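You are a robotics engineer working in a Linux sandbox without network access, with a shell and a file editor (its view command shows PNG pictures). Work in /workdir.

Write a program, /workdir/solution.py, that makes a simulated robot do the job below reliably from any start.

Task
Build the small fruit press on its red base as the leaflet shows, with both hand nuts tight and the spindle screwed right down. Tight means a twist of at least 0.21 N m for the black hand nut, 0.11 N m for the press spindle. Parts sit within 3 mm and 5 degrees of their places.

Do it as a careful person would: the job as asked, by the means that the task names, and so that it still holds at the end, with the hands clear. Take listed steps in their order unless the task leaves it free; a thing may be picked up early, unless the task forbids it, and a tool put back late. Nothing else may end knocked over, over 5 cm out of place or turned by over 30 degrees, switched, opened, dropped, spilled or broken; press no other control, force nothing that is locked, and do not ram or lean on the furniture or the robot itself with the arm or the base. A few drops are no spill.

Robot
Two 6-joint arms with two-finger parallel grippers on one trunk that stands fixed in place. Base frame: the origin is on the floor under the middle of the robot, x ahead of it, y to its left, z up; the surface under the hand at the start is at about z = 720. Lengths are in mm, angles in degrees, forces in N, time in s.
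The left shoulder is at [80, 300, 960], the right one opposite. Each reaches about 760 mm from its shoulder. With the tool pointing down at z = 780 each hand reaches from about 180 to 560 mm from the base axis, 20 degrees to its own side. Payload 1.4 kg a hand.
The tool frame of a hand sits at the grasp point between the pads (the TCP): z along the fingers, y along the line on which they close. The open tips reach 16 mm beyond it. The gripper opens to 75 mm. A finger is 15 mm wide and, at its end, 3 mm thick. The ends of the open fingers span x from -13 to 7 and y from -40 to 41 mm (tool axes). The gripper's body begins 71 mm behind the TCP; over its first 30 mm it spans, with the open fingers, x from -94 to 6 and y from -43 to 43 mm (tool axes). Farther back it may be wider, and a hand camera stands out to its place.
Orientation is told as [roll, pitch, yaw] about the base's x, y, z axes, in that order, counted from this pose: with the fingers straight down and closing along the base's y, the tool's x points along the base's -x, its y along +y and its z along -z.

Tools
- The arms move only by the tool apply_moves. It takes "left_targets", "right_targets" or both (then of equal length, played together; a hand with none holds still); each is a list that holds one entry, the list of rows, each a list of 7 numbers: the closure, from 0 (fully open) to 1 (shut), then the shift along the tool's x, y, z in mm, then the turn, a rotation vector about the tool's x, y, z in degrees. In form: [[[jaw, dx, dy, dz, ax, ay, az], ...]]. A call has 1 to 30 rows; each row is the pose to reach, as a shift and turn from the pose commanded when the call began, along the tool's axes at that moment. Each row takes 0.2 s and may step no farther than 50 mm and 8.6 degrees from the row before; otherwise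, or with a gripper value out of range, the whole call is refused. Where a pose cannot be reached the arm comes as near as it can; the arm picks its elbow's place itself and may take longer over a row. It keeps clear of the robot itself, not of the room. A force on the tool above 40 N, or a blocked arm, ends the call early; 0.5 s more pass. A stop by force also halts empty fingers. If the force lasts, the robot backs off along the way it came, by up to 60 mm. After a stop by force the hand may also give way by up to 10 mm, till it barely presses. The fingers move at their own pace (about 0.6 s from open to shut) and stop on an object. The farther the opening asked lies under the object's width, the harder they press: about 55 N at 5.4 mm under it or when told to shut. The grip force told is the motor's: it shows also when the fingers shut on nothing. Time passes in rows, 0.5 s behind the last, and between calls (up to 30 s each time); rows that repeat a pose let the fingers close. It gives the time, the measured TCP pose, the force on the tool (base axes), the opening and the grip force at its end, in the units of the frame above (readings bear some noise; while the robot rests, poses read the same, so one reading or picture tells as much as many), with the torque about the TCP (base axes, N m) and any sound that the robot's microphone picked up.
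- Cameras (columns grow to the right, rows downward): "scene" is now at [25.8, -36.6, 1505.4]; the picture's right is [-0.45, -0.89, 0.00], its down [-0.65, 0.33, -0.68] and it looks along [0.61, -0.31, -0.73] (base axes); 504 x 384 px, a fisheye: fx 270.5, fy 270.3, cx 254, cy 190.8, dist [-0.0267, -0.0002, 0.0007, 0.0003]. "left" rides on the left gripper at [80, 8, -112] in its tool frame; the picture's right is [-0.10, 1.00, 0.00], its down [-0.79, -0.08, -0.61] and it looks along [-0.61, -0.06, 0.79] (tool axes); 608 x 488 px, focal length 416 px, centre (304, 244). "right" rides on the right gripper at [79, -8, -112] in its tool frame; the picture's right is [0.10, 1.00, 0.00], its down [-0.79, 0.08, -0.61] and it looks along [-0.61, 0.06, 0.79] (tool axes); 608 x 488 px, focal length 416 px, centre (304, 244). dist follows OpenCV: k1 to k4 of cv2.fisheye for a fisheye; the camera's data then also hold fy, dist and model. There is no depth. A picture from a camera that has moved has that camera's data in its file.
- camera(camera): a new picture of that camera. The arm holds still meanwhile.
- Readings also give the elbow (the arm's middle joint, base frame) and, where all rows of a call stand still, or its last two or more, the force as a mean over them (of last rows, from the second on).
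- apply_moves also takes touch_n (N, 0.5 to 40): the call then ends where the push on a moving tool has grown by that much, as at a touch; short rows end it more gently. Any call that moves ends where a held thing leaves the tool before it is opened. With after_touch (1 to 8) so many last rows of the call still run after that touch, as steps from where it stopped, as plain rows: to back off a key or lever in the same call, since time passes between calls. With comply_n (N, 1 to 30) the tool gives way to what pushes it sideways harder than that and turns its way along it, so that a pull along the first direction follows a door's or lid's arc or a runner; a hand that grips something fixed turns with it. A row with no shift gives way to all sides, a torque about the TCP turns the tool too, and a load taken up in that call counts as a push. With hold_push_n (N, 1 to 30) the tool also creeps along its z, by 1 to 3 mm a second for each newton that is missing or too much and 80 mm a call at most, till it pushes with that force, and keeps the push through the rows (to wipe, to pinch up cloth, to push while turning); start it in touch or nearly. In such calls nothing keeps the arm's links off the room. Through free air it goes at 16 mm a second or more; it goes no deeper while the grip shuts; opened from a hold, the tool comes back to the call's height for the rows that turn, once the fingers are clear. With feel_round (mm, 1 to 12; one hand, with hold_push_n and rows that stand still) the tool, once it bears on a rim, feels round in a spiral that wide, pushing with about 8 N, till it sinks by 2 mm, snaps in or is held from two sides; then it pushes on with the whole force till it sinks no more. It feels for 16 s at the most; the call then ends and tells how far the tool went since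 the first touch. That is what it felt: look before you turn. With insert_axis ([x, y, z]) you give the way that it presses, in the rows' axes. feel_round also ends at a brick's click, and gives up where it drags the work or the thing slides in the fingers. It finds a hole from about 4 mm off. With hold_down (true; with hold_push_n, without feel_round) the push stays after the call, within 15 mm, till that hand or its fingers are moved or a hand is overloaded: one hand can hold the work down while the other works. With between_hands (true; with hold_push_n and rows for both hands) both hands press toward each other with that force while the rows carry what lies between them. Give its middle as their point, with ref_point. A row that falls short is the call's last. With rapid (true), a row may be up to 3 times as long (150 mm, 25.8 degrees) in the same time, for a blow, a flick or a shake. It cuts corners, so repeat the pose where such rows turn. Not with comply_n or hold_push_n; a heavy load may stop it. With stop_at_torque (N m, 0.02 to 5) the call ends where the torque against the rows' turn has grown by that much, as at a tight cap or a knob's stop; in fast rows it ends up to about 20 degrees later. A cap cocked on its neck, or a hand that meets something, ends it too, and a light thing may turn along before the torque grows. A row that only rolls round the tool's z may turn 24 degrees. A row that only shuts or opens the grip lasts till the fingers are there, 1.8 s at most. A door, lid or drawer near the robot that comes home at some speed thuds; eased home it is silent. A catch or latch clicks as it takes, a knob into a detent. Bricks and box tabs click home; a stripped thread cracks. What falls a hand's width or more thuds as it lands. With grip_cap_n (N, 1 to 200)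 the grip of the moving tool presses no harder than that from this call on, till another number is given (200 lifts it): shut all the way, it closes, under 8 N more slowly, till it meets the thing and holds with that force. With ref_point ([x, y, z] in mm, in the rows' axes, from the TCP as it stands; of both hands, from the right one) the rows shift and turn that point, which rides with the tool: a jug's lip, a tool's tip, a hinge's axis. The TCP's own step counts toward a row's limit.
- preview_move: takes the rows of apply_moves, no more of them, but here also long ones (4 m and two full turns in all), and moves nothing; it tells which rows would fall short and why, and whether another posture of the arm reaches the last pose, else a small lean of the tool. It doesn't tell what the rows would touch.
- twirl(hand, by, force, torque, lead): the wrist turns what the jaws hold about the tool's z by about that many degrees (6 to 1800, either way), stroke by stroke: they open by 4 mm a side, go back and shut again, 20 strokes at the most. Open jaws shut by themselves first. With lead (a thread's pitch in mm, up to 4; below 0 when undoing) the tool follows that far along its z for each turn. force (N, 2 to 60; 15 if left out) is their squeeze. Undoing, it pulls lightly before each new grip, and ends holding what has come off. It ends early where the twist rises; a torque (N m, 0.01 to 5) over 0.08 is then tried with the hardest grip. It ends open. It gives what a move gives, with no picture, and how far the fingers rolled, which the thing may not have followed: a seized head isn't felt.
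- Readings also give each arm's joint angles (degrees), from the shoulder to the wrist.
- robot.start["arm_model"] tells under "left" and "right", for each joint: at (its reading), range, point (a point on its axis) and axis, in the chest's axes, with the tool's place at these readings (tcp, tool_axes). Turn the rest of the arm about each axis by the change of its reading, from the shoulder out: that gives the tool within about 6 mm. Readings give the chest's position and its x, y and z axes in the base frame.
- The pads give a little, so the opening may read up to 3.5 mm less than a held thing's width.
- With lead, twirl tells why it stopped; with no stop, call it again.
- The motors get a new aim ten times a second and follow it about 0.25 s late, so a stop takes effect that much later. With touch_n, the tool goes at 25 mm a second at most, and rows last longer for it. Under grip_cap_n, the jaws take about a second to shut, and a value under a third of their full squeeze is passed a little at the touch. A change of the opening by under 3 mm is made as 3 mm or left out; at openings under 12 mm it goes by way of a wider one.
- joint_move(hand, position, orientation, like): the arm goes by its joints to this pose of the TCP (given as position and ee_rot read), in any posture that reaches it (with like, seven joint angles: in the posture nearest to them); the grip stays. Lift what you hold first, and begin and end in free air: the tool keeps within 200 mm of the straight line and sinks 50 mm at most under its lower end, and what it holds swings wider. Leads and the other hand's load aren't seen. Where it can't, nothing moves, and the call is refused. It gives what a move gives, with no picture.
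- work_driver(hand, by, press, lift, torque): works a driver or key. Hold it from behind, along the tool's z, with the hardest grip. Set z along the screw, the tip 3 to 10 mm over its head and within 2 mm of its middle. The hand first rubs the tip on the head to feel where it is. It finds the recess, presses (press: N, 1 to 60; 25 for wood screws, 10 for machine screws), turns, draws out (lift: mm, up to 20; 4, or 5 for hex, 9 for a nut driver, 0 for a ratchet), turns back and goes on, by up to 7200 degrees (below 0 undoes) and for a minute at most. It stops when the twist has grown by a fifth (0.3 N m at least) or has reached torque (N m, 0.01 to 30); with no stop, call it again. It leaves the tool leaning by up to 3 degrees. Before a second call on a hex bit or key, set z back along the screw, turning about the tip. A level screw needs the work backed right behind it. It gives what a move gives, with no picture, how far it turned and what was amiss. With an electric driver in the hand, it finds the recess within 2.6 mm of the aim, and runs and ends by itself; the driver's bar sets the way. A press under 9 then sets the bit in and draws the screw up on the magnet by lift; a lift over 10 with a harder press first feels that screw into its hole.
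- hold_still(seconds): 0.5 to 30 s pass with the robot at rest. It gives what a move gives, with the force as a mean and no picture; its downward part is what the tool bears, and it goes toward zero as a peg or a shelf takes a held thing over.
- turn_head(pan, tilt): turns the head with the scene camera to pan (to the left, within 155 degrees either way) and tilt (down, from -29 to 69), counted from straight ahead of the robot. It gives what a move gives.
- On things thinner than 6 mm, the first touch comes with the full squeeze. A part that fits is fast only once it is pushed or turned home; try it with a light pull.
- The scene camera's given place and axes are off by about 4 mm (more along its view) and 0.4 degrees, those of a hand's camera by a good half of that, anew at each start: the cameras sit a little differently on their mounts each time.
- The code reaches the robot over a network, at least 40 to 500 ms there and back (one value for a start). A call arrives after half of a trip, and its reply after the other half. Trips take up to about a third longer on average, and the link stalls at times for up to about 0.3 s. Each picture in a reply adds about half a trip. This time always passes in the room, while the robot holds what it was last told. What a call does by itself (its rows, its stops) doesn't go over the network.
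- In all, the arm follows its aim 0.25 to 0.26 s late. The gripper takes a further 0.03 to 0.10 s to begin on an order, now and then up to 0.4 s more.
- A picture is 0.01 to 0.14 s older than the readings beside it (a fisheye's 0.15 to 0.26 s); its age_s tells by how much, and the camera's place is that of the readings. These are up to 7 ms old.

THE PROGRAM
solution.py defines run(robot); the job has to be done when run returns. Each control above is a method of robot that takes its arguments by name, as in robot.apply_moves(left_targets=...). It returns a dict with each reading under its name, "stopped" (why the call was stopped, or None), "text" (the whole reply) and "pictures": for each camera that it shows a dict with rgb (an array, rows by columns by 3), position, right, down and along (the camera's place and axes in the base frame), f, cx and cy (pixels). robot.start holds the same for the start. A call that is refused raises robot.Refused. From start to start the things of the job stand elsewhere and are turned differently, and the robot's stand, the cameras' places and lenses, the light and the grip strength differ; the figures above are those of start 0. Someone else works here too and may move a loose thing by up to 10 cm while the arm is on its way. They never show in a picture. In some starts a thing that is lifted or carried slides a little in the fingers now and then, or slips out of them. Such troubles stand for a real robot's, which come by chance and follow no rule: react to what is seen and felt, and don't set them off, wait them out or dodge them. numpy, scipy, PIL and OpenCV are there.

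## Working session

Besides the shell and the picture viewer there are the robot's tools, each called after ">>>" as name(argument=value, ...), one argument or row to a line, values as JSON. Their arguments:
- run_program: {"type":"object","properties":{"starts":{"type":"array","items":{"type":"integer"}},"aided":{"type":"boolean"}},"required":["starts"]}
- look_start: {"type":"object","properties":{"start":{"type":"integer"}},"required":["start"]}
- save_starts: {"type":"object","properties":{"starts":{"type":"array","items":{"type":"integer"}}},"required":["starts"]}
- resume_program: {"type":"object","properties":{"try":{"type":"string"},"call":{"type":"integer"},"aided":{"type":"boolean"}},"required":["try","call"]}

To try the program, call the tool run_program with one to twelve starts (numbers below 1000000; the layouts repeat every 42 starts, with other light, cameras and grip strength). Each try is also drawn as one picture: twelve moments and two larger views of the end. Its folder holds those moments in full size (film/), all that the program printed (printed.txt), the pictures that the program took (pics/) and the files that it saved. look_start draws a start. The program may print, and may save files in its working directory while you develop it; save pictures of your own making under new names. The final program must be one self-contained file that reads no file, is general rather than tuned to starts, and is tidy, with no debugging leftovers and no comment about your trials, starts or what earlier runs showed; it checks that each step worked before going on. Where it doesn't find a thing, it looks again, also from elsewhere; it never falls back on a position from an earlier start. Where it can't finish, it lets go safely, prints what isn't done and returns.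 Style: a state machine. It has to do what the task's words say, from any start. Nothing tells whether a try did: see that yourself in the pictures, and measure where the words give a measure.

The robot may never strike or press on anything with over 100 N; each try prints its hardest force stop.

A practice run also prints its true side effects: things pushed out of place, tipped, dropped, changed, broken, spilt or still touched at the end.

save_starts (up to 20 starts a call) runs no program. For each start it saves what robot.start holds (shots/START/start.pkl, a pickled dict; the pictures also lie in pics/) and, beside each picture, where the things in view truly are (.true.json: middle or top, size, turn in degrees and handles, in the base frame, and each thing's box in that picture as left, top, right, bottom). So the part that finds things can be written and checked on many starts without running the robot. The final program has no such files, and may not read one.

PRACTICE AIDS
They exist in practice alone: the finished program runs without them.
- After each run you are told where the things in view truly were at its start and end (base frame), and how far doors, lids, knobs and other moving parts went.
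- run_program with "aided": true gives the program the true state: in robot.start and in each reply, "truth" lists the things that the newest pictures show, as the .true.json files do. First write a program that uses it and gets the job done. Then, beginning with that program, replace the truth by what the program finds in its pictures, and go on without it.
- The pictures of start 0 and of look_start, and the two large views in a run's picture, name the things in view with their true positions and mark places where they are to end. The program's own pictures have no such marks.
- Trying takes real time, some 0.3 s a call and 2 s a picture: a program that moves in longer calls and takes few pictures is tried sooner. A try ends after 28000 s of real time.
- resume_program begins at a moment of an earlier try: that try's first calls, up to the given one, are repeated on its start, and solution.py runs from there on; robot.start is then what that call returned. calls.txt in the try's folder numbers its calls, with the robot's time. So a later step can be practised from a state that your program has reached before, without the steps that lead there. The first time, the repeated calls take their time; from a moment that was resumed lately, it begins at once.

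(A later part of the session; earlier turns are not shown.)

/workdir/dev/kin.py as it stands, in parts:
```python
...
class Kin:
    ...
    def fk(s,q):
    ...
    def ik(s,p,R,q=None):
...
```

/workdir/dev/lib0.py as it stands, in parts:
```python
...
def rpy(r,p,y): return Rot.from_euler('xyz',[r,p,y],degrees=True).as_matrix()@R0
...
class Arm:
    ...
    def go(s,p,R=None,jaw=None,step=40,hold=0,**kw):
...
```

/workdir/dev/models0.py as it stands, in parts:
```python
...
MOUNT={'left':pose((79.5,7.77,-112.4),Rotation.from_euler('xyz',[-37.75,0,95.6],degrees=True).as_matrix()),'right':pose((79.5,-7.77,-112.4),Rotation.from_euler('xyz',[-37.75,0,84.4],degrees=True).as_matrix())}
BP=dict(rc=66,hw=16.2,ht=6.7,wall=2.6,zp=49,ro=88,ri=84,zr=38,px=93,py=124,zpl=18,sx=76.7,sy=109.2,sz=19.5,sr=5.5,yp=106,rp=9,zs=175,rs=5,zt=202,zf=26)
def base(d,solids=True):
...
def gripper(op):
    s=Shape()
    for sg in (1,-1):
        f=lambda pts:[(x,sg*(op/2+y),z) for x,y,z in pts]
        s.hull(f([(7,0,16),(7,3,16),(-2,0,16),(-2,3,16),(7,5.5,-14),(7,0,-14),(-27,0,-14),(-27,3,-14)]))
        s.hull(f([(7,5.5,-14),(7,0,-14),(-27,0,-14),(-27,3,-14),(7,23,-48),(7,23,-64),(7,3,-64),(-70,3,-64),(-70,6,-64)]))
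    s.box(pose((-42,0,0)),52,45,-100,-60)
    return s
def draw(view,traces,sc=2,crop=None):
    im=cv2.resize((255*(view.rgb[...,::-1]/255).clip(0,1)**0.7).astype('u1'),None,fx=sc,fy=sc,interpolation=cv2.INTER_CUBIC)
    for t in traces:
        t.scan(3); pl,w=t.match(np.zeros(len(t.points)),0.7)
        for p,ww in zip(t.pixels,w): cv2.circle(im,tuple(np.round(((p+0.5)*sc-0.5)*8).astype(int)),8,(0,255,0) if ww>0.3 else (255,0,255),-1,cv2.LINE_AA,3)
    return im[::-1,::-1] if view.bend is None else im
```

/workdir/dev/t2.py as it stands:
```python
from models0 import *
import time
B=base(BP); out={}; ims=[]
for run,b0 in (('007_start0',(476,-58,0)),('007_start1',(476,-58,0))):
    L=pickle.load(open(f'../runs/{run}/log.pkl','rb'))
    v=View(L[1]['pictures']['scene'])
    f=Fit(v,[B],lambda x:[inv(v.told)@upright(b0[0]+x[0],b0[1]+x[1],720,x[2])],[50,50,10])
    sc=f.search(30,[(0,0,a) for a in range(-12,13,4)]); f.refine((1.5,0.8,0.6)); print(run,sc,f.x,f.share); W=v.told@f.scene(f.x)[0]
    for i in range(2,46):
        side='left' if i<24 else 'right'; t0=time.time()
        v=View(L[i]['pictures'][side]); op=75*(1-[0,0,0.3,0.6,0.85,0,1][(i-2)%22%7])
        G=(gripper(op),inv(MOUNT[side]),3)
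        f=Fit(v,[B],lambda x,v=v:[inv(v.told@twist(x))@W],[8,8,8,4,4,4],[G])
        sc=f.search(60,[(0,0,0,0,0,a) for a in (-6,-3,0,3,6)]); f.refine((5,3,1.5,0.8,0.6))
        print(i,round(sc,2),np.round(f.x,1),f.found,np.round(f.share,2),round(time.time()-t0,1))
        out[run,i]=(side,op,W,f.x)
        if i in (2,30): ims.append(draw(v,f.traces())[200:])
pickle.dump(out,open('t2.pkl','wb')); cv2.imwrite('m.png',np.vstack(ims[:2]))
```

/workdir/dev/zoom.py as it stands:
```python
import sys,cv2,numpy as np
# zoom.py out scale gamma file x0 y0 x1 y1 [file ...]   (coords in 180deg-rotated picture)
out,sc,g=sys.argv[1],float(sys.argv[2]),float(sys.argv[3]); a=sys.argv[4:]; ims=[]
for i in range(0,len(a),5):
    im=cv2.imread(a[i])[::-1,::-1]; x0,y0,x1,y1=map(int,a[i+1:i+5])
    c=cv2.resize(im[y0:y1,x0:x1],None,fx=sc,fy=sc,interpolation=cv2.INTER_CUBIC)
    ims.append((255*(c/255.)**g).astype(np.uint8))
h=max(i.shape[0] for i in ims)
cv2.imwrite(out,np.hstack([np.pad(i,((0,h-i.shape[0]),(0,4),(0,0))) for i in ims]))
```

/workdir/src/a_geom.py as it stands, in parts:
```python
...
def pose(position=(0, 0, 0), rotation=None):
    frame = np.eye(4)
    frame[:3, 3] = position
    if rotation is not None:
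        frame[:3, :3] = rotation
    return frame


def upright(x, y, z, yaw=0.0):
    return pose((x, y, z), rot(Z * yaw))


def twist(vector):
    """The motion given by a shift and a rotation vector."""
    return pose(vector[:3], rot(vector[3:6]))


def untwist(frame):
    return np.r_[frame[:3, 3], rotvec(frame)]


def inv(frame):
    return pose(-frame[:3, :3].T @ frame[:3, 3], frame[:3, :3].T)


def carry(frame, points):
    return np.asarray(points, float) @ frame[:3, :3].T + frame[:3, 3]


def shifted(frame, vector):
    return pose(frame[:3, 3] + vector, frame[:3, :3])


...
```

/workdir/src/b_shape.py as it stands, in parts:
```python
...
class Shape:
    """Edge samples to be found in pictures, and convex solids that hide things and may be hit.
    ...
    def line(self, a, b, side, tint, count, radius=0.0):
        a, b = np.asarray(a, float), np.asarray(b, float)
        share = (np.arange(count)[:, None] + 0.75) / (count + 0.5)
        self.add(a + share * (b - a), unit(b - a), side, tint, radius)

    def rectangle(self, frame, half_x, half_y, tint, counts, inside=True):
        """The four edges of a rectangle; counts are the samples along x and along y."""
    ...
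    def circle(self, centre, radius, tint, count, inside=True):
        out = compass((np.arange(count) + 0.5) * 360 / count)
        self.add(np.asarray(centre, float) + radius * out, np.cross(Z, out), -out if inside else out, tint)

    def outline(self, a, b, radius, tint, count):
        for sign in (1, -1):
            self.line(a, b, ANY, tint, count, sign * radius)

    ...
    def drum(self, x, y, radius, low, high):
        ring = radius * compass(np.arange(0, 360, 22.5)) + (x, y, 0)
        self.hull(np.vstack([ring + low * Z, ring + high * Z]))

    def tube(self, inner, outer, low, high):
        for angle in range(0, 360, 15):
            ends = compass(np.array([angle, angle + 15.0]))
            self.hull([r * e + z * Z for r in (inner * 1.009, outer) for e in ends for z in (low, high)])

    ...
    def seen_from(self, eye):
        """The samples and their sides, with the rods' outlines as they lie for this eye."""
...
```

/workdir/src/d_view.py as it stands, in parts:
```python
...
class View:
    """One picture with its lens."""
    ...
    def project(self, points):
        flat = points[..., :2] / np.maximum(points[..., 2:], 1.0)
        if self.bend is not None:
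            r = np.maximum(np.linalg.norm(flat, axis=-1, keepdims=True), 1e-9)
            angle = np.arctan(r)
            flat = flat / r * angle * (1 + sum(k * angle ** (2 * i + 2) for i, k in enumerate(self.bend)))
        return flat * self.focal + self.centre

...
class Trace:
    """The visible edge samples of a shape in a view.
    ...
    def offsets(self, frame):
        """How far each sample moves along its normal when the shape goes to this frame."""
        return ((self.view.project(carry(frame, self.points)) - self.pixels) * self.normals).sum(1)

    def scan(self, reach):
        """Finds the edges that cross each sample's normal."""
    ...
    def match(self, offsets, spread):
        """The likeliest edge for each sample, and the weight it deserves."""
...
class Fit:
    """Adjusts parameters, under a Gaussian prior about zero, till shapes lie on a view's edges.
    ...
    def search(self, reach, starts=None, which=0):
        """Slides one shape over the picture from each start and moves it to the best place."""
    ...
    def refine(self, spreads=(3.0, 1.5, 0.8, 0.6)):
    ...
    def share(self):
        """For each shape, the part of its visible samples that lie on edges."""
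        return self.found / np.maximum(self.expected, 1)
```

```bash
cd /workdir/dev; cat > dims.py <<'E'
from models0 import *
def fit_dims(builder,d,free,items,spreads=(2,1.5,1,0.8,0.6,0.6),sig=(50,50,50,30,30,30),pri=3.,verbose=True):
    """items: [view, frame(cam<-body), screens, optional basis(6xk, body-frame twists)]; frames are updated in place"""
    d=dict(d)
    for sp in spreads:
        S=builder(d); Sd=[builder({**d,k:d[k]+0.05},False) for k in free]
        H=np.eye(len(free))/pri**2; g=np.zeros(len(free)); keep=[]; tot=[0,0]; rr=[]
        for it in items:
            v,F,scr=it[:3]; Bs=it[3] if len(it)>3 else np.eye(6)
            t=Trace(v,S,F,scr); t.scan(2.5*sp+1)
            if len(t.points)<5: continue
            pl,w=t.match(np.zeros(len(t.points)),sp); tot[0]+=(w>0.3).sum(); tot[1]+=len(w); rr+=list(pl[w>0.3]); w=w/(2*sp)**2
            eye=inv(F)[:3,3]
            Jd=np.array([((v.project(carry(F,s.seen_from(eye)[0][t.index]))-t.pixels)*t.normals).sum(1)/0.05 for s in Sd]).T
            if Bs.shape[1]:
                Jp=np.array([t.offsets(F@twist(0.01*e))/0.01 for e in Bs.T]).T
                A=np.linalg.inv(Jp.T@(Jp*w[:,None])+np.diag((Bs.T@np.array(sig,float))**-2.)); Bm=Jp.T@(Jd*w[:,None]); a=Jp.T@(w*pl)
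                H-=Bm.T@A@Bm; g-=Bm.T@A@a; keep.append((it,A,Bm,a,Bs))
            H+=Jd.T@(Jd*w[:,None]); g+=Jd.T@(w*pl)
        dd=np.linalg.solve(H,g)
        for it,A,Bm,a,Bs in keep: it[1]=it[1]@twist(Bs@(A@(a-Bm@dd)))
        for k,x in zip(free,dd): d[k]+=x
    if verbose: print({k:round(float(d[k]),2) for k in free},'share',round(tot[0]/tot[1],2),'rms',round(float(np.std(rr)),2))
    return d
E
cat > t3.py <<'E'
from dims import *
out=pickle.load(open('t2.pkl','rb')); res={}
for run in ('007_start0','007_start1'):
    L=pickle.load(open(f'../runs/{run}/log.pkl','rb')); items=[]
    for i in range(2,46):
        side,op,W,x=out[run,i]; v=View(L[i]['pictures'][side]); items.append([v,inv(v.told@twist(x))@W,[(gripper(op),inv(MOUNT[side]),3)]])
    free=[k for k in BP if k not in('yp','zf','zpl')]
    for part in (items[:22],items[22:]):
        d=fit_dims(base,BP,free,part,spreads=(2,2,1.5,1.5,1,1,0.8,0.6,0.6))
    for i,it in enumerate(items): res[run,i+2]=it[1]
pickle.dump(res,open('t3.pkl','wb'))
B=base(d); it=items[8]
cv2.imwrite('m.png',draw(it[0],[Trace(it[0],B,it[1],it[2])],3)[500:,200:1700])
E
python3 t3.py
```

```text
{'rc': 64.76, 'hw': 15.84, 'ht': 6.38, 'wall': 2.7, 'zp': 47.14, 'ro': 89.9, 'ri': 85.55, 'zr': 36.8, 'px': 95.02, 'py': 124.72, 'sx': 76.83, 'sy': 109.26, 'sz': 18.81, 'sr': 3.71, 'rp': 8.77, 'zs': 175.52, 'rs': 4.99, 'zt': 202.11} share 0.84 rms 0.37
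{'rc': 64.77, 'hw': 15.7, 'ht': 6.67, 'wall': 2.98, 'zp': 48.09, 'ro': 89.95, 'ri': 85.51, 'zr': 37.16, 'px': 95.21, 'py': 124.92, 'sx': 77.16, 'sy': 109.66, 'sz': 18.19, 'sr': 3.4, 'rp': 8.62, 'zs': 176.39, 'rs': 5.03, 'zt': 202.7} share 0.85 rms 0.44
{'rc': 64.5, 'hw': 16.0, 'ht': 7.28, 'wall': 2.55, 'zp': 48.82, 'ro': 85.41, 'ri': 85.41, 'zr': 36.97, 'px': 94.9, 'py': 124.47, 'sx': 76.74, 'sy': 109.17, 'sz': 19.36, 'sr': 4.15, 'rp': 8.62, 'zs': 175.58, 'rs': 4.98, 'zt': 202.07} share 0.83 rms 0.38
{'rc': 64.76, 'hw': 15.77, 'ht': 6.42, 'wall': 2.83, 'zp': 47.51, 'ro': 85.52, 'ri': 85.53, 'zr': 37.17, 'px': 95.2, 'py': 124.89, 'sx': 76.89, 'sy': 108.81, 'sz': 18.47, 'sr': 3.15, 'rp': 8.77, 'zs': 175.71, 'rs': 4.99, 'zt': 202.26} share 0.85 rms 0.4
```

```bash
cd /workdir/dev; sed -i 's/^BP=.*/BP=dict(rc=64.8,hw=16,ht=6.5,wall=2.6,zp=48,ro=90,ri=85.5,zr=37,px=95,py=125,zpl=18,sx=77,sy=109.3,sz=19.5,sr=5,yp=106,rp=8.8,zs=175.8,rs=5,zt=202.2,zf=26)/' models0.py; sed -i 's/spreads=(2,2,1.5,1.5,1,1,0.8,0.6,0.6)/spreads=(1.5,1.5,1,1,0.8,0.6,0.6)/' t3.py; python3 t2.py >/dev/null; python3 t3.py
```

```text
{'rc': 64.75, 'hw': 15.84, 'ht': 6.37, 'wall': 2.69, 'zp': 47.19, 'ro': 89.89, 'ri': 85.55, 'zr': 36.85, 'px': 95.05, 'py': 124.78, 'sx': 76.79, 'sy': 109.22, 'sz': 18.89, 'sr': 3.72, 'rp': 8.76, 'zs': 175.68, 'rs': 4.99, 'zt': 202.17} share 0.84 rms 0.37
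{'rc': 64.78, 'hw': 15.69, 'ht': 6.65, 'wall': 2.99, 'zp': 48.01, 'ro': 89.95, 'ri': 85.52, 'zr': 37.12, 'px': 95.23, 'py': 124.92, 'sx': 76.83, 'sy': 109.27, 'sz': 20.68, 'sr': 4.77, 'rp': 8.63, 'zs': 176.34, 'rs': 5.03, 'zt': 202.79} share 0.84 rms 0.44
{'rc': 64.5, 'hw': 15.99, 'ht': 7.28, 'wall': 2.55, 'zp': 48.78, 'ro': 89.94, 'ri': 85.41, 'zr': 36.84, 'px': 94.95, 'py': 124.47, 'sx': 76.75, 'sy': 109.16, 'sz': 19.33, 'sr': 4.15, 'rp': 8.62, 'zs': 175.62, 'rs': 4.98, 'zt': 202.18} share 0.84 rms 0.38
{'rc': 64.78, 'hw': 15.78, 'ht': 6.41, 'wall': 2.83, 'zp': 47.41, 'ro': 89.89, 'ri': 85.55, 'zr': 37.07, 'px': 95.2, 'py': 124.99, 'sx': 76.9, 'sy': 108.91, 'sz': 18.45, 'sr': 3.27, 'rp': 8.76, 'zs': 175.76, 'rs': 5.0, 'zt': 202.2} share 0.85 rms 0.4
```

View /workdir/dev/m.png

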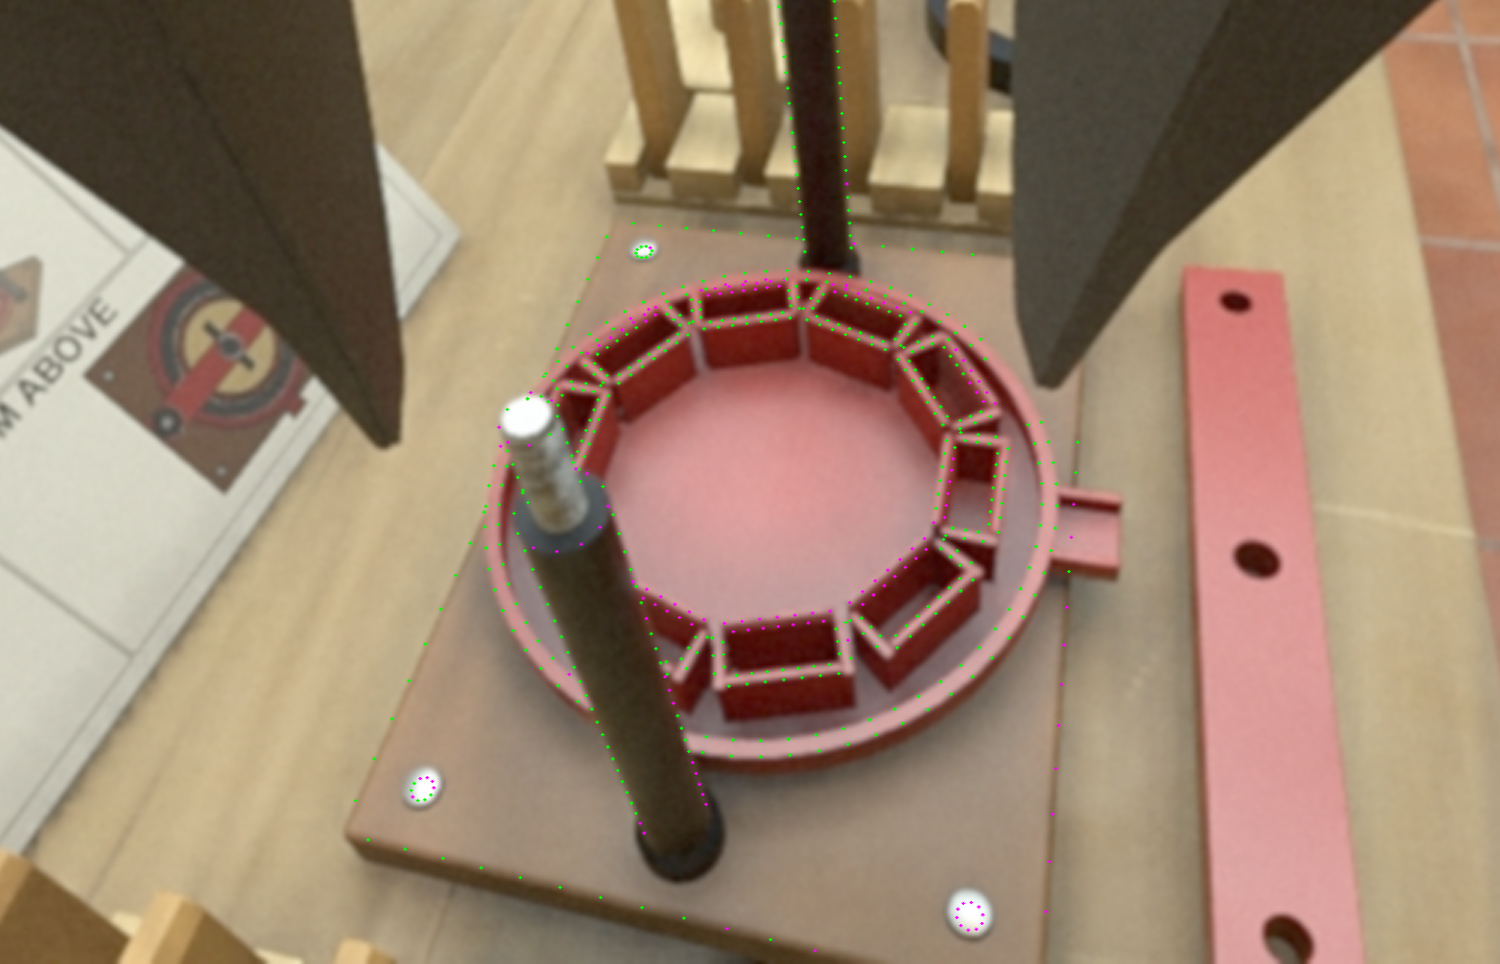

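```bash
cd /workdir/dev; cat > t4.py <<'E'
from dims import *
BQ=dict(r0=55.7,r1=58.3,r2=71.3,r3=73.9,zi=48,zo=48,zw=48,w0=16,w1=18.6,ro=90,ri=85.5,zr=37,px=95,py=125,zpl=18,yp=106,rp=8.8,zs=175.8,rs=5,zt=202.2,zf=26,rf=50)
def base2(d,solids=True):
    s=Shape(); g=type('o',(),d)
    for k in range(10):
        F=upright(0,0,0,36*k); R=F[:3,:3]
        for r,z,sg in ((g.r0,g.zi,1),(g.r1,g.zi,-1),(g.r2,g.zo,1),(g.r3,g.zo,-1)): s.line(*carry(F,[(r,-15,z),(r,15,z)]),sg*R[:,0],LIGHTER,7)
        s.line(*carry(F,[(g.r0,-15,g.zf),(g.r0,15,g.zf)]),Z,DARKER,5)
        for a in (1,-1):
            for w,sg in ((g.w0,1),(g.w1,-1)): s.line(*carry(F,[(59,a*w,g.zw),(71,a*w,g.zw)]),a*sg*R[:,1],LIGHTER,3)
            if solids: s.box(F@pose((64.8,a*(g.w0+g.w1)/2,0)),9,(g.w1-g.w0)/2,20,g.zw)
        if solids:
            s.box(F@pose(((g.r0+g.r1)/2,0,0)),(g.r1-g.r0)/2,g.w0,20,g.zi); s.box(F@pose(((g.r2+g.r3)/2,0,0)),(g.r3-g.r2)/2,g.w0,20,g.zo)
    s.circle((0,0,g.zr),g.ro,ANY,72); s.circle((0,0,g.zr),g.ri,LIGHTER,72,inside=False)
    s.rectangle(pose((0,0,g.zpl)),g.px,g.py,ANY,(16,20))
    for a in (1,-1):
        y=a*g.yp
        s.outline((0,y,28),(0,y,g.zs-2),g.rp,DARKER,22); s.circle((0,y,g.zs),g.rp,DARKER,12); s.outline((0,y,g.zs+3),(0,y,g.zt-2),g.rs,ANY,5); s.circle((0,y,g.zt),g.rs,ANY,8)
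        if solids: s.drum(0,y,g.rp,18,g.zs); s.drum(0,y,g.rs,g.zs,g.zt)
    if solids: s.tube(g.ri,g.ro,18,g.zr); s.box(np.eye(4),g.px,g.py,0,g.zpl)
    return s
if __name__=='__main__':
  out=pickle.load(open('t2.pkl','rb')); res=pickle.load(open('t3.pkl','rb'))
  for run in ('007_start0','007_start1'):
    L=pickle.load(open(f'../runs/{run}/log.pkl','rb')); items=[]
    for i in range(2,46):
        side,op,W,x=out[run,i]; v=View(L[i]['pictures'][side]); items.append([v,res[run,i],[(gripper(op),inv(MOUNT[side]),3)]])
    free=[k for k in BQ if k not in('yp','zpl','rf')]
    for part in (items[:22],items[22:]):
        d=fit_dims(base2,BQ,free,part,spreads=(1.5,1.5,1.5,1,1,0.8,0.6,0.6))
    if run=='007_start0':
        it=items[5]; c=it[0].project(carry(it[1],[(0,0,48)]))[0]; u,v=int(607-c[0]),int(487-c[1])
        im=(255*(L[7]['pictures']['left']['rgb'][::-1,::-1,::-1]/255)**0.6).astype('u1')[v-70:v+100,u-120:u+120]
        cv2.imwrite('m.png',cv2.resize(im,None,fx=5,fy=5,interpolation=cv2.INTER_CUBIC))
E
python3 t4.py
```

```text
{'r0': 55.06, 'r1': 58.45, 'r2': 72.09, 'r3': 74.23, 'zi': 47.88, 'zo': 48.99, 'zw': 46.85, 'w0': 15.86, 'w1': 18.5, 'ro': 89.88, 'ri': 85.55, 'zr': 36.85, 'px': 95.05, 'py': 124.71, 'rp': 8.76, 'zs': 175.68, 'rs': 5.0, 'zt': 202.19, 'zf': 25.2} share 0.9 rms 0.29
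{'r0': 54.69, 'r1': 57.31, 'r2': 71.92, 'r3': 74.45, 'zi': 49.31, 'zo': 48.99, 'zw': 46.97, 'w0': 15.66, 'w1': 18.72, 'ro': 89.94, 'ri': 85.51, 'zr': 36.99, 'px': 95.27, 'py': 124.83, 'rp': 8.62, 'zs': 175.78, 'rs': 5.04, 'zt': 202.12, 'zf': 26.27} share 0.91 rms 0.3
{'r0': 54.61, 'r1': 57.28, 'r2': 71.79, 'r3': 74.34, 'zi': 49.1, 'zo': 48.85, 'zw': 46.81, 'w0': 15.62, 'w1': 18.73, 'ro': 89.92, 'ri': 85.39, 'zr': 36.77, 'px': 94.98, 'py': 124.41, 'rp': 8.62, 'zs': 175.37, 'rs': 4.99, 'zt': 201.84, 'zf': 26.09} share 0.91 rms 0.29
{'r0': 54.99, 'r1': 58.47, 'r2': 72.15, 'r3': 74.32, 'zi': 48.13, 'zo': 49.12, 'zw': 46.97, 'w0': 15.84, 'w1': 18.54, 'ro': 89.92, 'ri': 85.58, 'zr': 37.05, 'px': 95.24, 'py': 125.15, 'rp': 8.76, 'zs': 175.74, 'rs': 5.0, 'zt': 202.23, 'zf': 25.53} share 0.91 rms 0.3
```

View /workdir/dev/m.png

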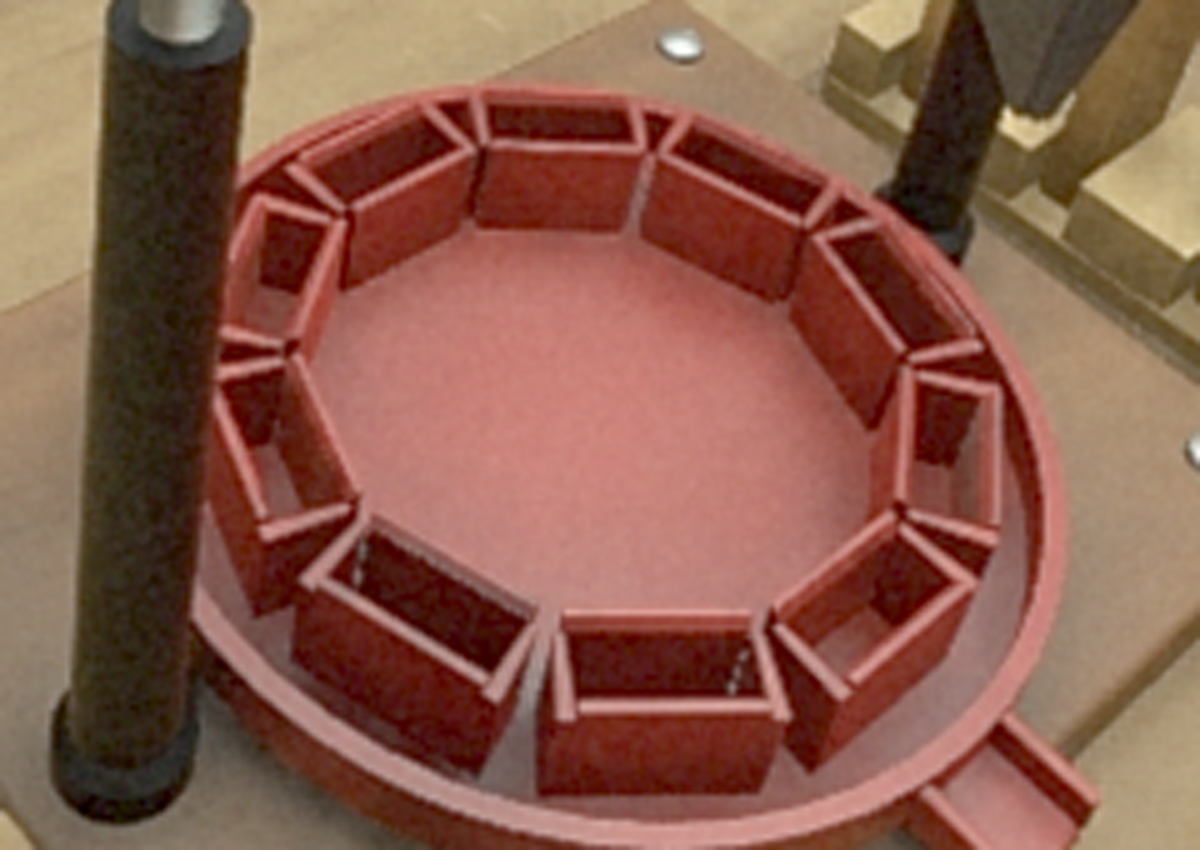

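```bash
cd /workdir/dev
cat > t5.py <<'E'
from t4 import *
from kin import Kin
BQ.update(r0=54.7,r1=57.3,r2=71.9,r3=74.4,zi=49,zo=49,zw=46.9,w0=15.75,w1=18.65,zf=25.8,zs=175.7,zt=202.1,rp=8.7)
B=base2(BQ)
out=pickle.load(open('t2.pkl','rb')); res=pickle.load(open('t3.pkl','rb')); D={}
for run in ('007_start0','007_start1'):
    L=pickle.load(open(f'../runs/{run}/log.pkl','rb'))
    for i in range(2,46):
        side,op,W,x=out[run,i]; v=View(L[i]['pictures'][side]); k=Kin(L[0],side)
        f=Fit(v,[B],lambda x:[inv(twist(x))@res[run,i]],[8,8,8,4,4,4],[(gripper(op),inv(MOUNT[side]),3)]).refine((2,1.5,1,0.8,0.6,0.6))
        T=v.told@inv(MOUNT[side]); q,e=k.ik(T[:3,3],T[:3,:3])
        D.setdefault((run,side),[]).append((q,v.told,f.scene(f.x)[0],W,k,np.sqrt(np.diag(f.covariance))))
pickle.dump(D,open('t5.pkl','wb'))
E
python3 t5.py; cat > t6.py <<'E'
from models0 import *
from scipy.optimize import least_squares
np.set_printoptions(precision=2,suppress=True,linewidth=170)
D=pickle.load(open('t5.pkl','rb'))
def grav(k,q):
    p,R,Jm,P=k.fk(q); A=Jm[3:].T
    ms=[(1.4,(P[1]+P[2])/2,1),(1.0,(P[2]+P[3])/2,2),(0.45,P[4],3),(0.4,P[5],4),(0.75,p+R@[-40,0,-100],5)]
    return np.array([sum(A[j]@np.cross(c-P[j],[0,0,-9.81*m])/1000 for m,c,l in ms if l>=j) for j in range(6)])
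for key,rows in D.items():
  side=key[1]; k=rows[0][4]; print(key,'fit sd',np.mean([r[5] for r in rows],0))
  G=[grav(k,r[0]) for r in rows]; S=[np.sign(b[0]-a[0]) for a,b in zip(rows[:1]+rows,rows)]
  for mode in range(4):
    def res(x):
        o=[]
        for (q,told,CB,W,_,_),g,s in zip(rows,G,S):
            p,R=k.fk(q)[:2]; p2,R2=k.fk(q+x[:6]+x[15:21]*g*(mode>0)+x[21:27]*s*(mode>1)+x[27:33]*np.radians(q-k.q0)*(mode>2))[:2]
            C=pose(p2,R2)@inv(pose(p,R))@told@twist(x[6:12]); Wb=shifted(W,x[12:15])@upright(0,0,0,x[33])
            e=untwist(inv(C@inv(MOUNT[side]))@Wb@inv(CB)@inv(MOUNT[side])); o+=list(e/[1,1,1,.3,.3,.3])
        return np.r_[o,x/np.r_[[5]*6,2,2,2,.3,.3,.3,8,8,2,[3]*6,[1]*6,[2]*6,1]]
    s=least_squares(res,np.zeros(34)); e=s.fun[:-34].reshape(-1,6)*[1,1,1,.3,.3,.3]
    print(' mode',mode,'rms',e.std(0),'off',s.x[:6],'mount',s.x[6:12],'base',s.x[12:15]); 
    if mode>0: print('     g',s.x[15:21],'bl',s.x[21:27],'scale',s.x[27:33])
print(np.mean(G,0),np.std(G,0))
E
python3 t6.py
```

```text
('007_start0', 'left') fit sd [0.52 0.62 0.27 0.09 0.08 0.06]
 mode 0 rms [0.69 0.62 0.68 0.06 0.08 0.11] off [ 0.08  0.46  0.01 -0.46  0.21 -3.09] mount [ 0.62  2.17 -3.49 -0.14  0.06  0.02] base [ 8.82 -3.92 -1.38]
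 mode 1 rms [0.65 0.61 0.65 0.08 0.07 0.11] off [ 0.1  -0.28 -1.62 -0.34  0.21 -3.05] mount [ 0.61  1.47 -3.01 -0.19  0.07  0.03] base [ 8.13 -3.51 -0.83]
     g [-0.    0.06  0.27  0.31  0.6   0.14] bl [0. 0. 0. 0. 0. 0.] scale [0. 0. 0. 0. 0. 0.]
 mode 2 rms [0.55 0.46 0.66 0.08 0.07 0.08] off [ 0.11  0.04 -2.36 -0.29  0.2  -3.06] mount [ 0.71  1.63 -3.44 -0.21  0.08  0.03] base [ 8.5  -3.73 -0.95]
     g [-0.    0.05  0.37  0.2   0.91  0.03] bl [-0.06  0.03  0.02  0.    0.02  0.02] scale [0. 0. 0. 0. 0. 0.]
 mode 3 rms [0.46 0.41 0.7  0.07 0.07 0.08] off [-0.35 -1.27 -0.68  0.17  0.2  -3.05] mount [ 0.9   0.92 -1.63 -0.19  0.08  0.02] base [ 8.13 -3.54 -0.15]
     g [-0.    0.15  0.09  0.29  0.6   0.36] bl [-0.09  0.03  0.01 -0.01 -0.    0.02] scale [ 0.7  -0.14  0.62  0.27  0.16  0.14]
('007_start0', 'right') fit sd [0.58 0.72 0.29 0.1  0.09 0.07]
 mode 0 rms [0.61 0.67 0.58 0.08 0.11 0.14] off [ 1.35 -0.09  0.71  2.26  3.88 -0.32] mount [ 0.28  0.95 -2.6  -0.08 -0.17 -0.15] base [-3.32 -3.8  -0.39]
 mode 1 rms [0.6  0.67 0.49 0.07 0.1  0.13] off [ 1.36 -0.33 -3.86  2.66  3.91 -0.32] mount [ 0.25  0.58 -2.03 -0.02 -0.15 -0.13] base [-2.38 -3.29  0.07]
     g [ 0.    0.05  0.71 -0.21 -0.52  0.3 ] bl [0. 0. 0. 0. 0. 0.] scale [0. 0. 0. 0. 0. 0.]
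 mode 2 rms [0.41 0.4  0.47 0.07 0.1  0.07] off [ 1.35 -0.04 -3.74  2.63  3.93 -0.35] mount [ 0.09  1.02 -2.51 -0.04 -0.13 -0.11] base [-1.47 -2.91 -0.02]
     g [ 0.    0.05  0.66 -0.32 -0.45  0.12] bl [-0.13 -0.02  0.03  0.   -0.04 -0.03] scale [0. 0. 0. 0. 0. 0.]
 mode 3 rms [0.33 0.34 0.48 0.07 0.08 0.08] off [ 1.32 -0.57 -3.1   2.57  3.97 -0.25] mount [ 0.15  0.71 -1.54 -0.02 -0.1  -0.08] base [-2.2  -3.21 -0.11]
     g [-0.    0.07  0.59  0.83 -0.21  0.29] bl [-0.15 -0.04  0.02 -0.05 -0.06 -0.04] scale [0.54 0.15 0.22 1.27 0.41 0.13]
('007_start1', 'left') fit sd [0.52 0.64 0.27 0.09 0.08 0.07]
 mode 0 rms [0.71 0.69 0.48 0.05 0.06 0.11] off [ 0.35  0.61 -0.31  0.61  0.62 -4.4 ] mount [-0.22  3.2  -2.2   0.04  0.21  0.2 ] base [-6.48  6.83 -1.63]
 mode 1 rms [0.68 0.69 0.43 0.05 0.05 0.12] off [ 0.38 -0.15 -2.33  0.81  0.62 -4.36] mount [-0.24  2.38 -1.58 -0.04  0.23  0.22] base [-7.2   7.28 -1.09]
     g [0.   0.06 0.33 0.25 0.8  0.16] bl [0. 0. 0. 0. 0. 0.] scale [0. 0. 0. 0. 0. 0.]
 mode 2 rms [0.56 0.47 0.45 0.05 0.06 0.07] off [ 0.38  0.2  -3.13  0.82  0.61 -4.38] mount [-0.14  2.65 -2.3  -0.07  0.24  0.22] base [-6.76  7.04 -1.31]
     g [-0.    0.05  0.45  0.11  1.05  0.03] bl [-0.1   0.01 -0.01 -0.01 -0.01 -0.  ] scale [0. 0. 0. 0. 0. 0.]
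 mode 3 rms [0.46 0.43 0.49 0.04 0.06 0.08] off [ 0.03 -1.07 -1.4   1.43  0.6  -4.37] mount [-0.    1.96 -0.63 -0.06  0.26  0.22] base [-6.67  6.81 -0.54]
     g [0.   0.17 0.12 0.22 0.59 0.32] bl [-0.12 -0.   -0.02 -0.02 -0.03 -0.02] scale [ 0.54 -0.11  0.86  0.44 -0.    0.15]
('007_start1', 'right') fit sd [0.53 0.64 0.26 0.09 0.08 0.07]
 mode 0 rms [0.65 0.48 0.86 0.04 0.08 0.11] off [-1.56  0.29  0.31 -0.88 -2.81 -2.22] mount [ 1.9   2.42 -1.63  0.03  0.02 -0.11] base [-1.23  4.09 -0.89]
 mode 1 rms [0.6  0.48 0.74 0.04 0.07 0.11] off [-1.57 -0.18 -5.61 -0.25 -2.78 -2.24] mount [ 1.85  1.59 -0.64  0.    0.06 -0.08] base [-0.63  4.35 -0.47]
     g [-0.    0.07  0.95 -0.39  0.41  0.1 ] bl [0. 0. 0. 0. 0. 0.] scale [0. 0. 0. 0. 0. 0.]
 mode 2 rms [0.51 0.38 0.71 0.05 0.08 0.07] off [-1.58 -0.01 -5.45 -0.18 -2.77 -2.25] mount [ 1.76  1.81 -0.94 -0.02  0.07 -0.07] base [-0.08  4.52 -0.38]
     g [-0.    0.07  0.89 -0.54  0.37 -0.02] bl [-0.08 -0.02  0.03 -0.03 -0.05 -0.  ] scale [0. 0. 0. 0. 0. 0.]
 mode 3 rms [0.4  0.33 0.67 0.05 0.06 0.08] off [-1.65 -1.1  -3.98 -0.22 -2.71 -2.14] mount [ 1.76  1.33  0.47  0.01  0.11 -0.03] base [-1.71  3.81 -0.18]
     g [0.   0.14 0.71 0.33 0.13 0.24] bl [-0.11 -0.03  0.01 -0.06 -0.08 -0.02] scale [ 0.85 -0.13  0.14  0.74  0.29  0.2 ]
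[ 0.    8.53  5.64  0.47  0.03 -0.  ] [0.   1.28 0.17 0.16 0.1  0.  ]
```

```bash
cd /workdir/dev
cat > t7.py <<'E'
from t4 import *
BQ.update(r0=54.7,r1=57.3,r2=71.9,r3=74.4,zi=49,zo=49,zw=46.9,w0=15.75,w1=18.65,zf=25.8,zs=175.7,zt=202.1,rp=8.7)
B=base2(BQ); o=[]
for i in range(40):
    s=pickle.load(open(f'../shots/{i}/start.pkl','rb')); v=View(s['pictures']['scene'])
    f=Fit(v,[B],lambda x:[inv(v.told)@upright(476+x[0],-58+x[1],720,x[2])],[50,50,10])
    sc=f.search(40,[(0,0,a) for a in range(-12,13,4)]); f.refine((1.5,0.8,0.6)); o.append([476+f.x[0],-58+f.x[1],f.x[2],sc,f.share[0]])
o=np.array(o); np.set_printoptions(precision=2,suppress=True,linewidth=200); print(np.round(o[:,:3].T).astype(int)); print(o[:,3:].min(0)); np.save('bases.npy',o)
E
python3 t7.py; cd ..; python3 dev/zoom.py dev/m.png 4 0.55 runs/006_start0/pics/018_left.png 190 270 340 450 runs/006_start0/pics/016_left.png 220 130 350 300 runs/005_start0/pics/031_right.png 235 260 370 430; python3 dev/zoom.py dev/m2.png 3.5 0.45 runs/005_start0/pics/029_right.png 190 230 390 425 runs/005_start0/pics/033_right.png 350 350 590 488
```

```text
[[466 479 477 481 484 468 474 473 479 467 476 484 471 479 481 484 477 477 487 482 478 479 474 477 480 477 476 469 477 476 477 496 482 481 481 479 481 474 470 483]
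 [-54 -65 -63 -60 -64 -55 -55 -54 -54 -56 -63 -59 -54 -63 -55 -62 -60 -59 -52 -62 -54 -55 -68 -51 -60 -61 -57 -63 -61 -59 -57 -53 -67 -56 -60 -61 -58 -58 -62 -54]
 [  0   0   0   0   0   0  -1   0   0   0   0   0   1   0   0   0   0   0   0   0   0   0   0   0   0   0   0   0   0   0   0   0   0   0   0   0   0   0   0   0]]
[0.33 0.63]
```

View /workdir/dev/m.png

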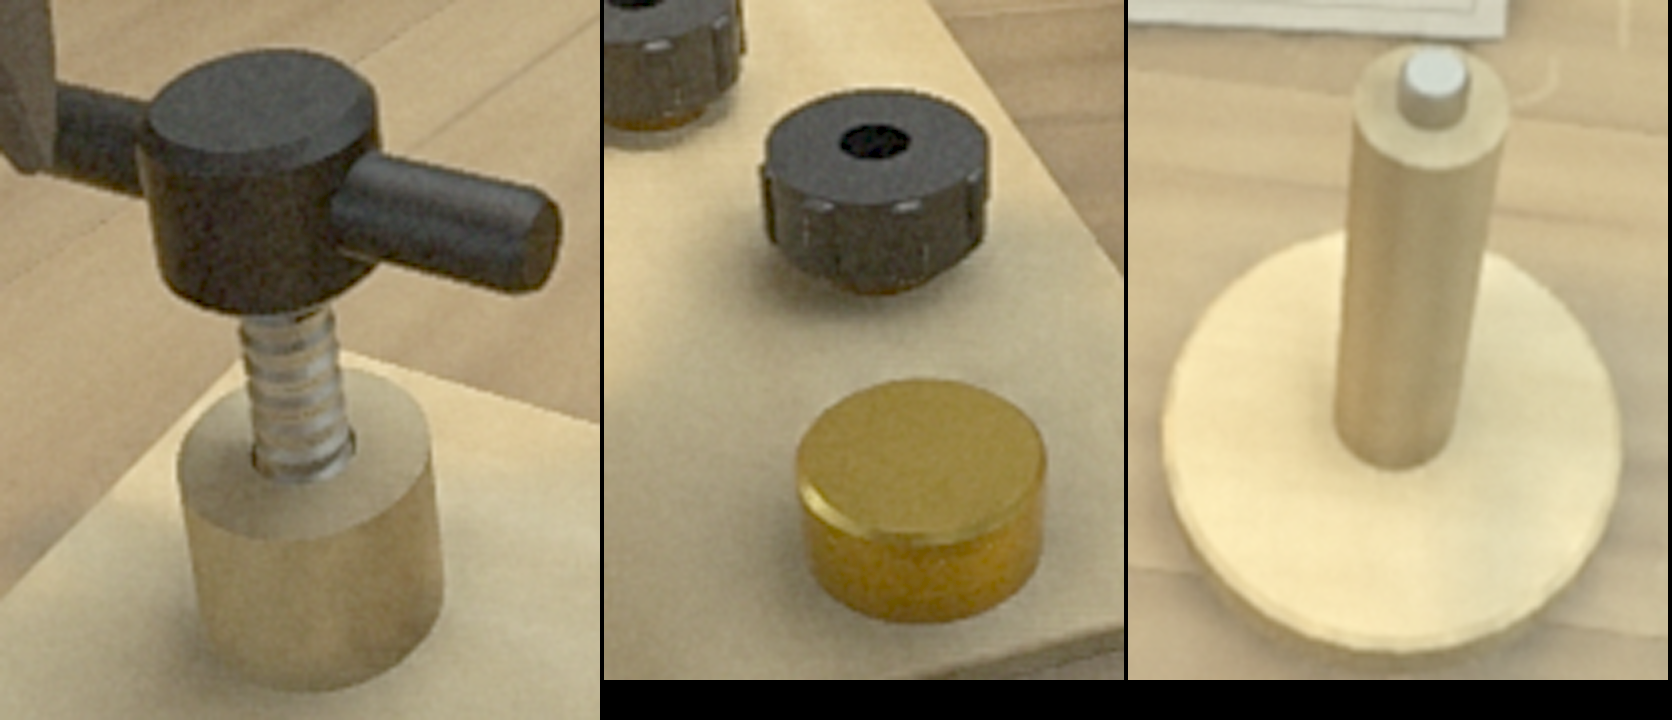

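```bash
cd /workdir; sed -e "/print(s.side,'cmd'/d" dev/lib0.py > dev/lib1.py; cat dev/lib1.py > solution.py; cat >> solution.py <<'E'
def run(robot):
    a=Arm(robot,'right'); out=[]
    a.go([400,-200,1000],rpy(0,-25,20)); a.go([450,-100,960],rpy(0,-25,30))
    q0,_=a.k.ik(a.p,a.R)
    def to(q,tag,hold=0):
        p,R=a.k.fk(q)[:2]; r=a.go(p,R,hold=hold)
        out.append((tag,q.copy(),a.k.ik(np.array(r['right_position']),rpy(*r['right_ee_rot']),q)[0],r['right_wrist_force'],r['right_moment'],r['t']))
    for k in [1,2,3,4,5,6,7,8,7,6,5,4,3,2,1,0,-1,-2,-3,-4,-3,-2,-1,0,0,0]:
        to(q0+0.15*k*np.array([1,1,1,2,2,2]),'ramp')
    for k in [3,3,3,-3,-3,-3,0,0,0,3,0,0]:
        to(q0+k,'big')
    pickle.dump(out,open('log.pkl','wb'))
    for side,poses in (('right',[([340,-370,800],(0,-20,0)),([335,-370,765],(0,-45,0)),([400,-470,790],(0,-35,80)),([480,-350,830],(0,-20,0)),([510,-350,900],(0,-30,0))]),):
        a.go([330,-370,950],rpy(0,-10,0))
        for p,o in poses:
            if a.go(p,rpy(*o),hold=1): robot.camera(camera=side)
E
```

```text
(no output)
```

>>> run_program(
  starts=[0],
)

```text
start 0: the program ran to its end; ended at 55 s after 49 calls; force stops 0; side effects: none; picture: runs/008_start0/film.png
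truly, at the start (base frame, mm): brass thrust cap middle [391.0, 213.0, 733.0], turned -81.0 degrees; oak stave middle [388.0, 108.0, 778.0], turned 3.0 degrees; oak stave middle [431.0, 110.0, 778.0], turned 3.0 degrees; iron hoop middle [404.0, -368.0, 730.0], turned -100.0 degrees; oak stave middle [474.0, 112.0, 778.0], turned 3.0 degrees; oak stave middle [517.0, 114.0, 778.0], turned 3.0 degrees; wooden plunger middle [575.0, -355.0, 789.0], turned -92.0 degrees; oak stave middle [383.0, -233.0, 778.0], turned 1.0 degrees; oak stave middle [426.0, -232.0, 778.0], turned 1.0 degrees; oak stave middle [560.0, 116.0, 778.0], turned 3.0 degrees; oak stave middle [469.0, -231.0, 778.0], turned 1.0 degrees; oak stave middle [512.0, -230.0, 778.0], turned 1.0 degrees; oak stave middle [340.0, -234.0, 778.0], turned 1.0 degrees; red crossbar middle [316.0, -37.0, 729.0], turned -95.0 degrees; black hand nut middle [452.0, 211.0, 736.0], turned -81.0 degrees; black hand nut middle [505.0, 244.0, 736.0], turned -81.0 degrees
truly, at the end (base frame, mm): brass thrust cap middle [391.0, 213.0, 733.0], turned -81.0 degrees; oak stave middle [388.0, 108.0, 778.0], turned 3.0 degrees; oak stave middle [431.0, 110.0, 778.0], turned 3.0 degrees; iron hoop middle [404.0, -368.0, 730.0], turned -101.0 degrees; oak stave middle [474.0, 112.0, 778.0], turned 3.0 degrees; oak stave middle [517.0, 114.0, 778.0], turned 3.0 degrees; wooden plunger middle [575.0, -355.0, 789.0], turned -92.0 degrees; oak stave middle [383.0, -233.0, 778.0], turned 1.0 degrees; oak stave middle [426.0, -232.0, 778.0], turned 1.0 degrees; oak stave middle [560.0, 116.0, 778.0], turned 3.0 degrees; oak stave middle [469.0, -231.0, 778.0], turned 1.0 degrees; oak stave middle [512.0, -230.0, 778.0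], turned 1.0 degrees; oak stave middle [340.0, -234.0, 778.0], turned 1.0 degrees; red crossbar middle [316.0, -37.0, 729.0], turned -95.0 degrees; black hand nut middle [452.0, 211.0, 736.0], turned -81.0 degrees; black hand nut middle [505.0, 244.0, 736.0], turned -81.0 degrees
unreachable [ 400. -470.  790.]
```

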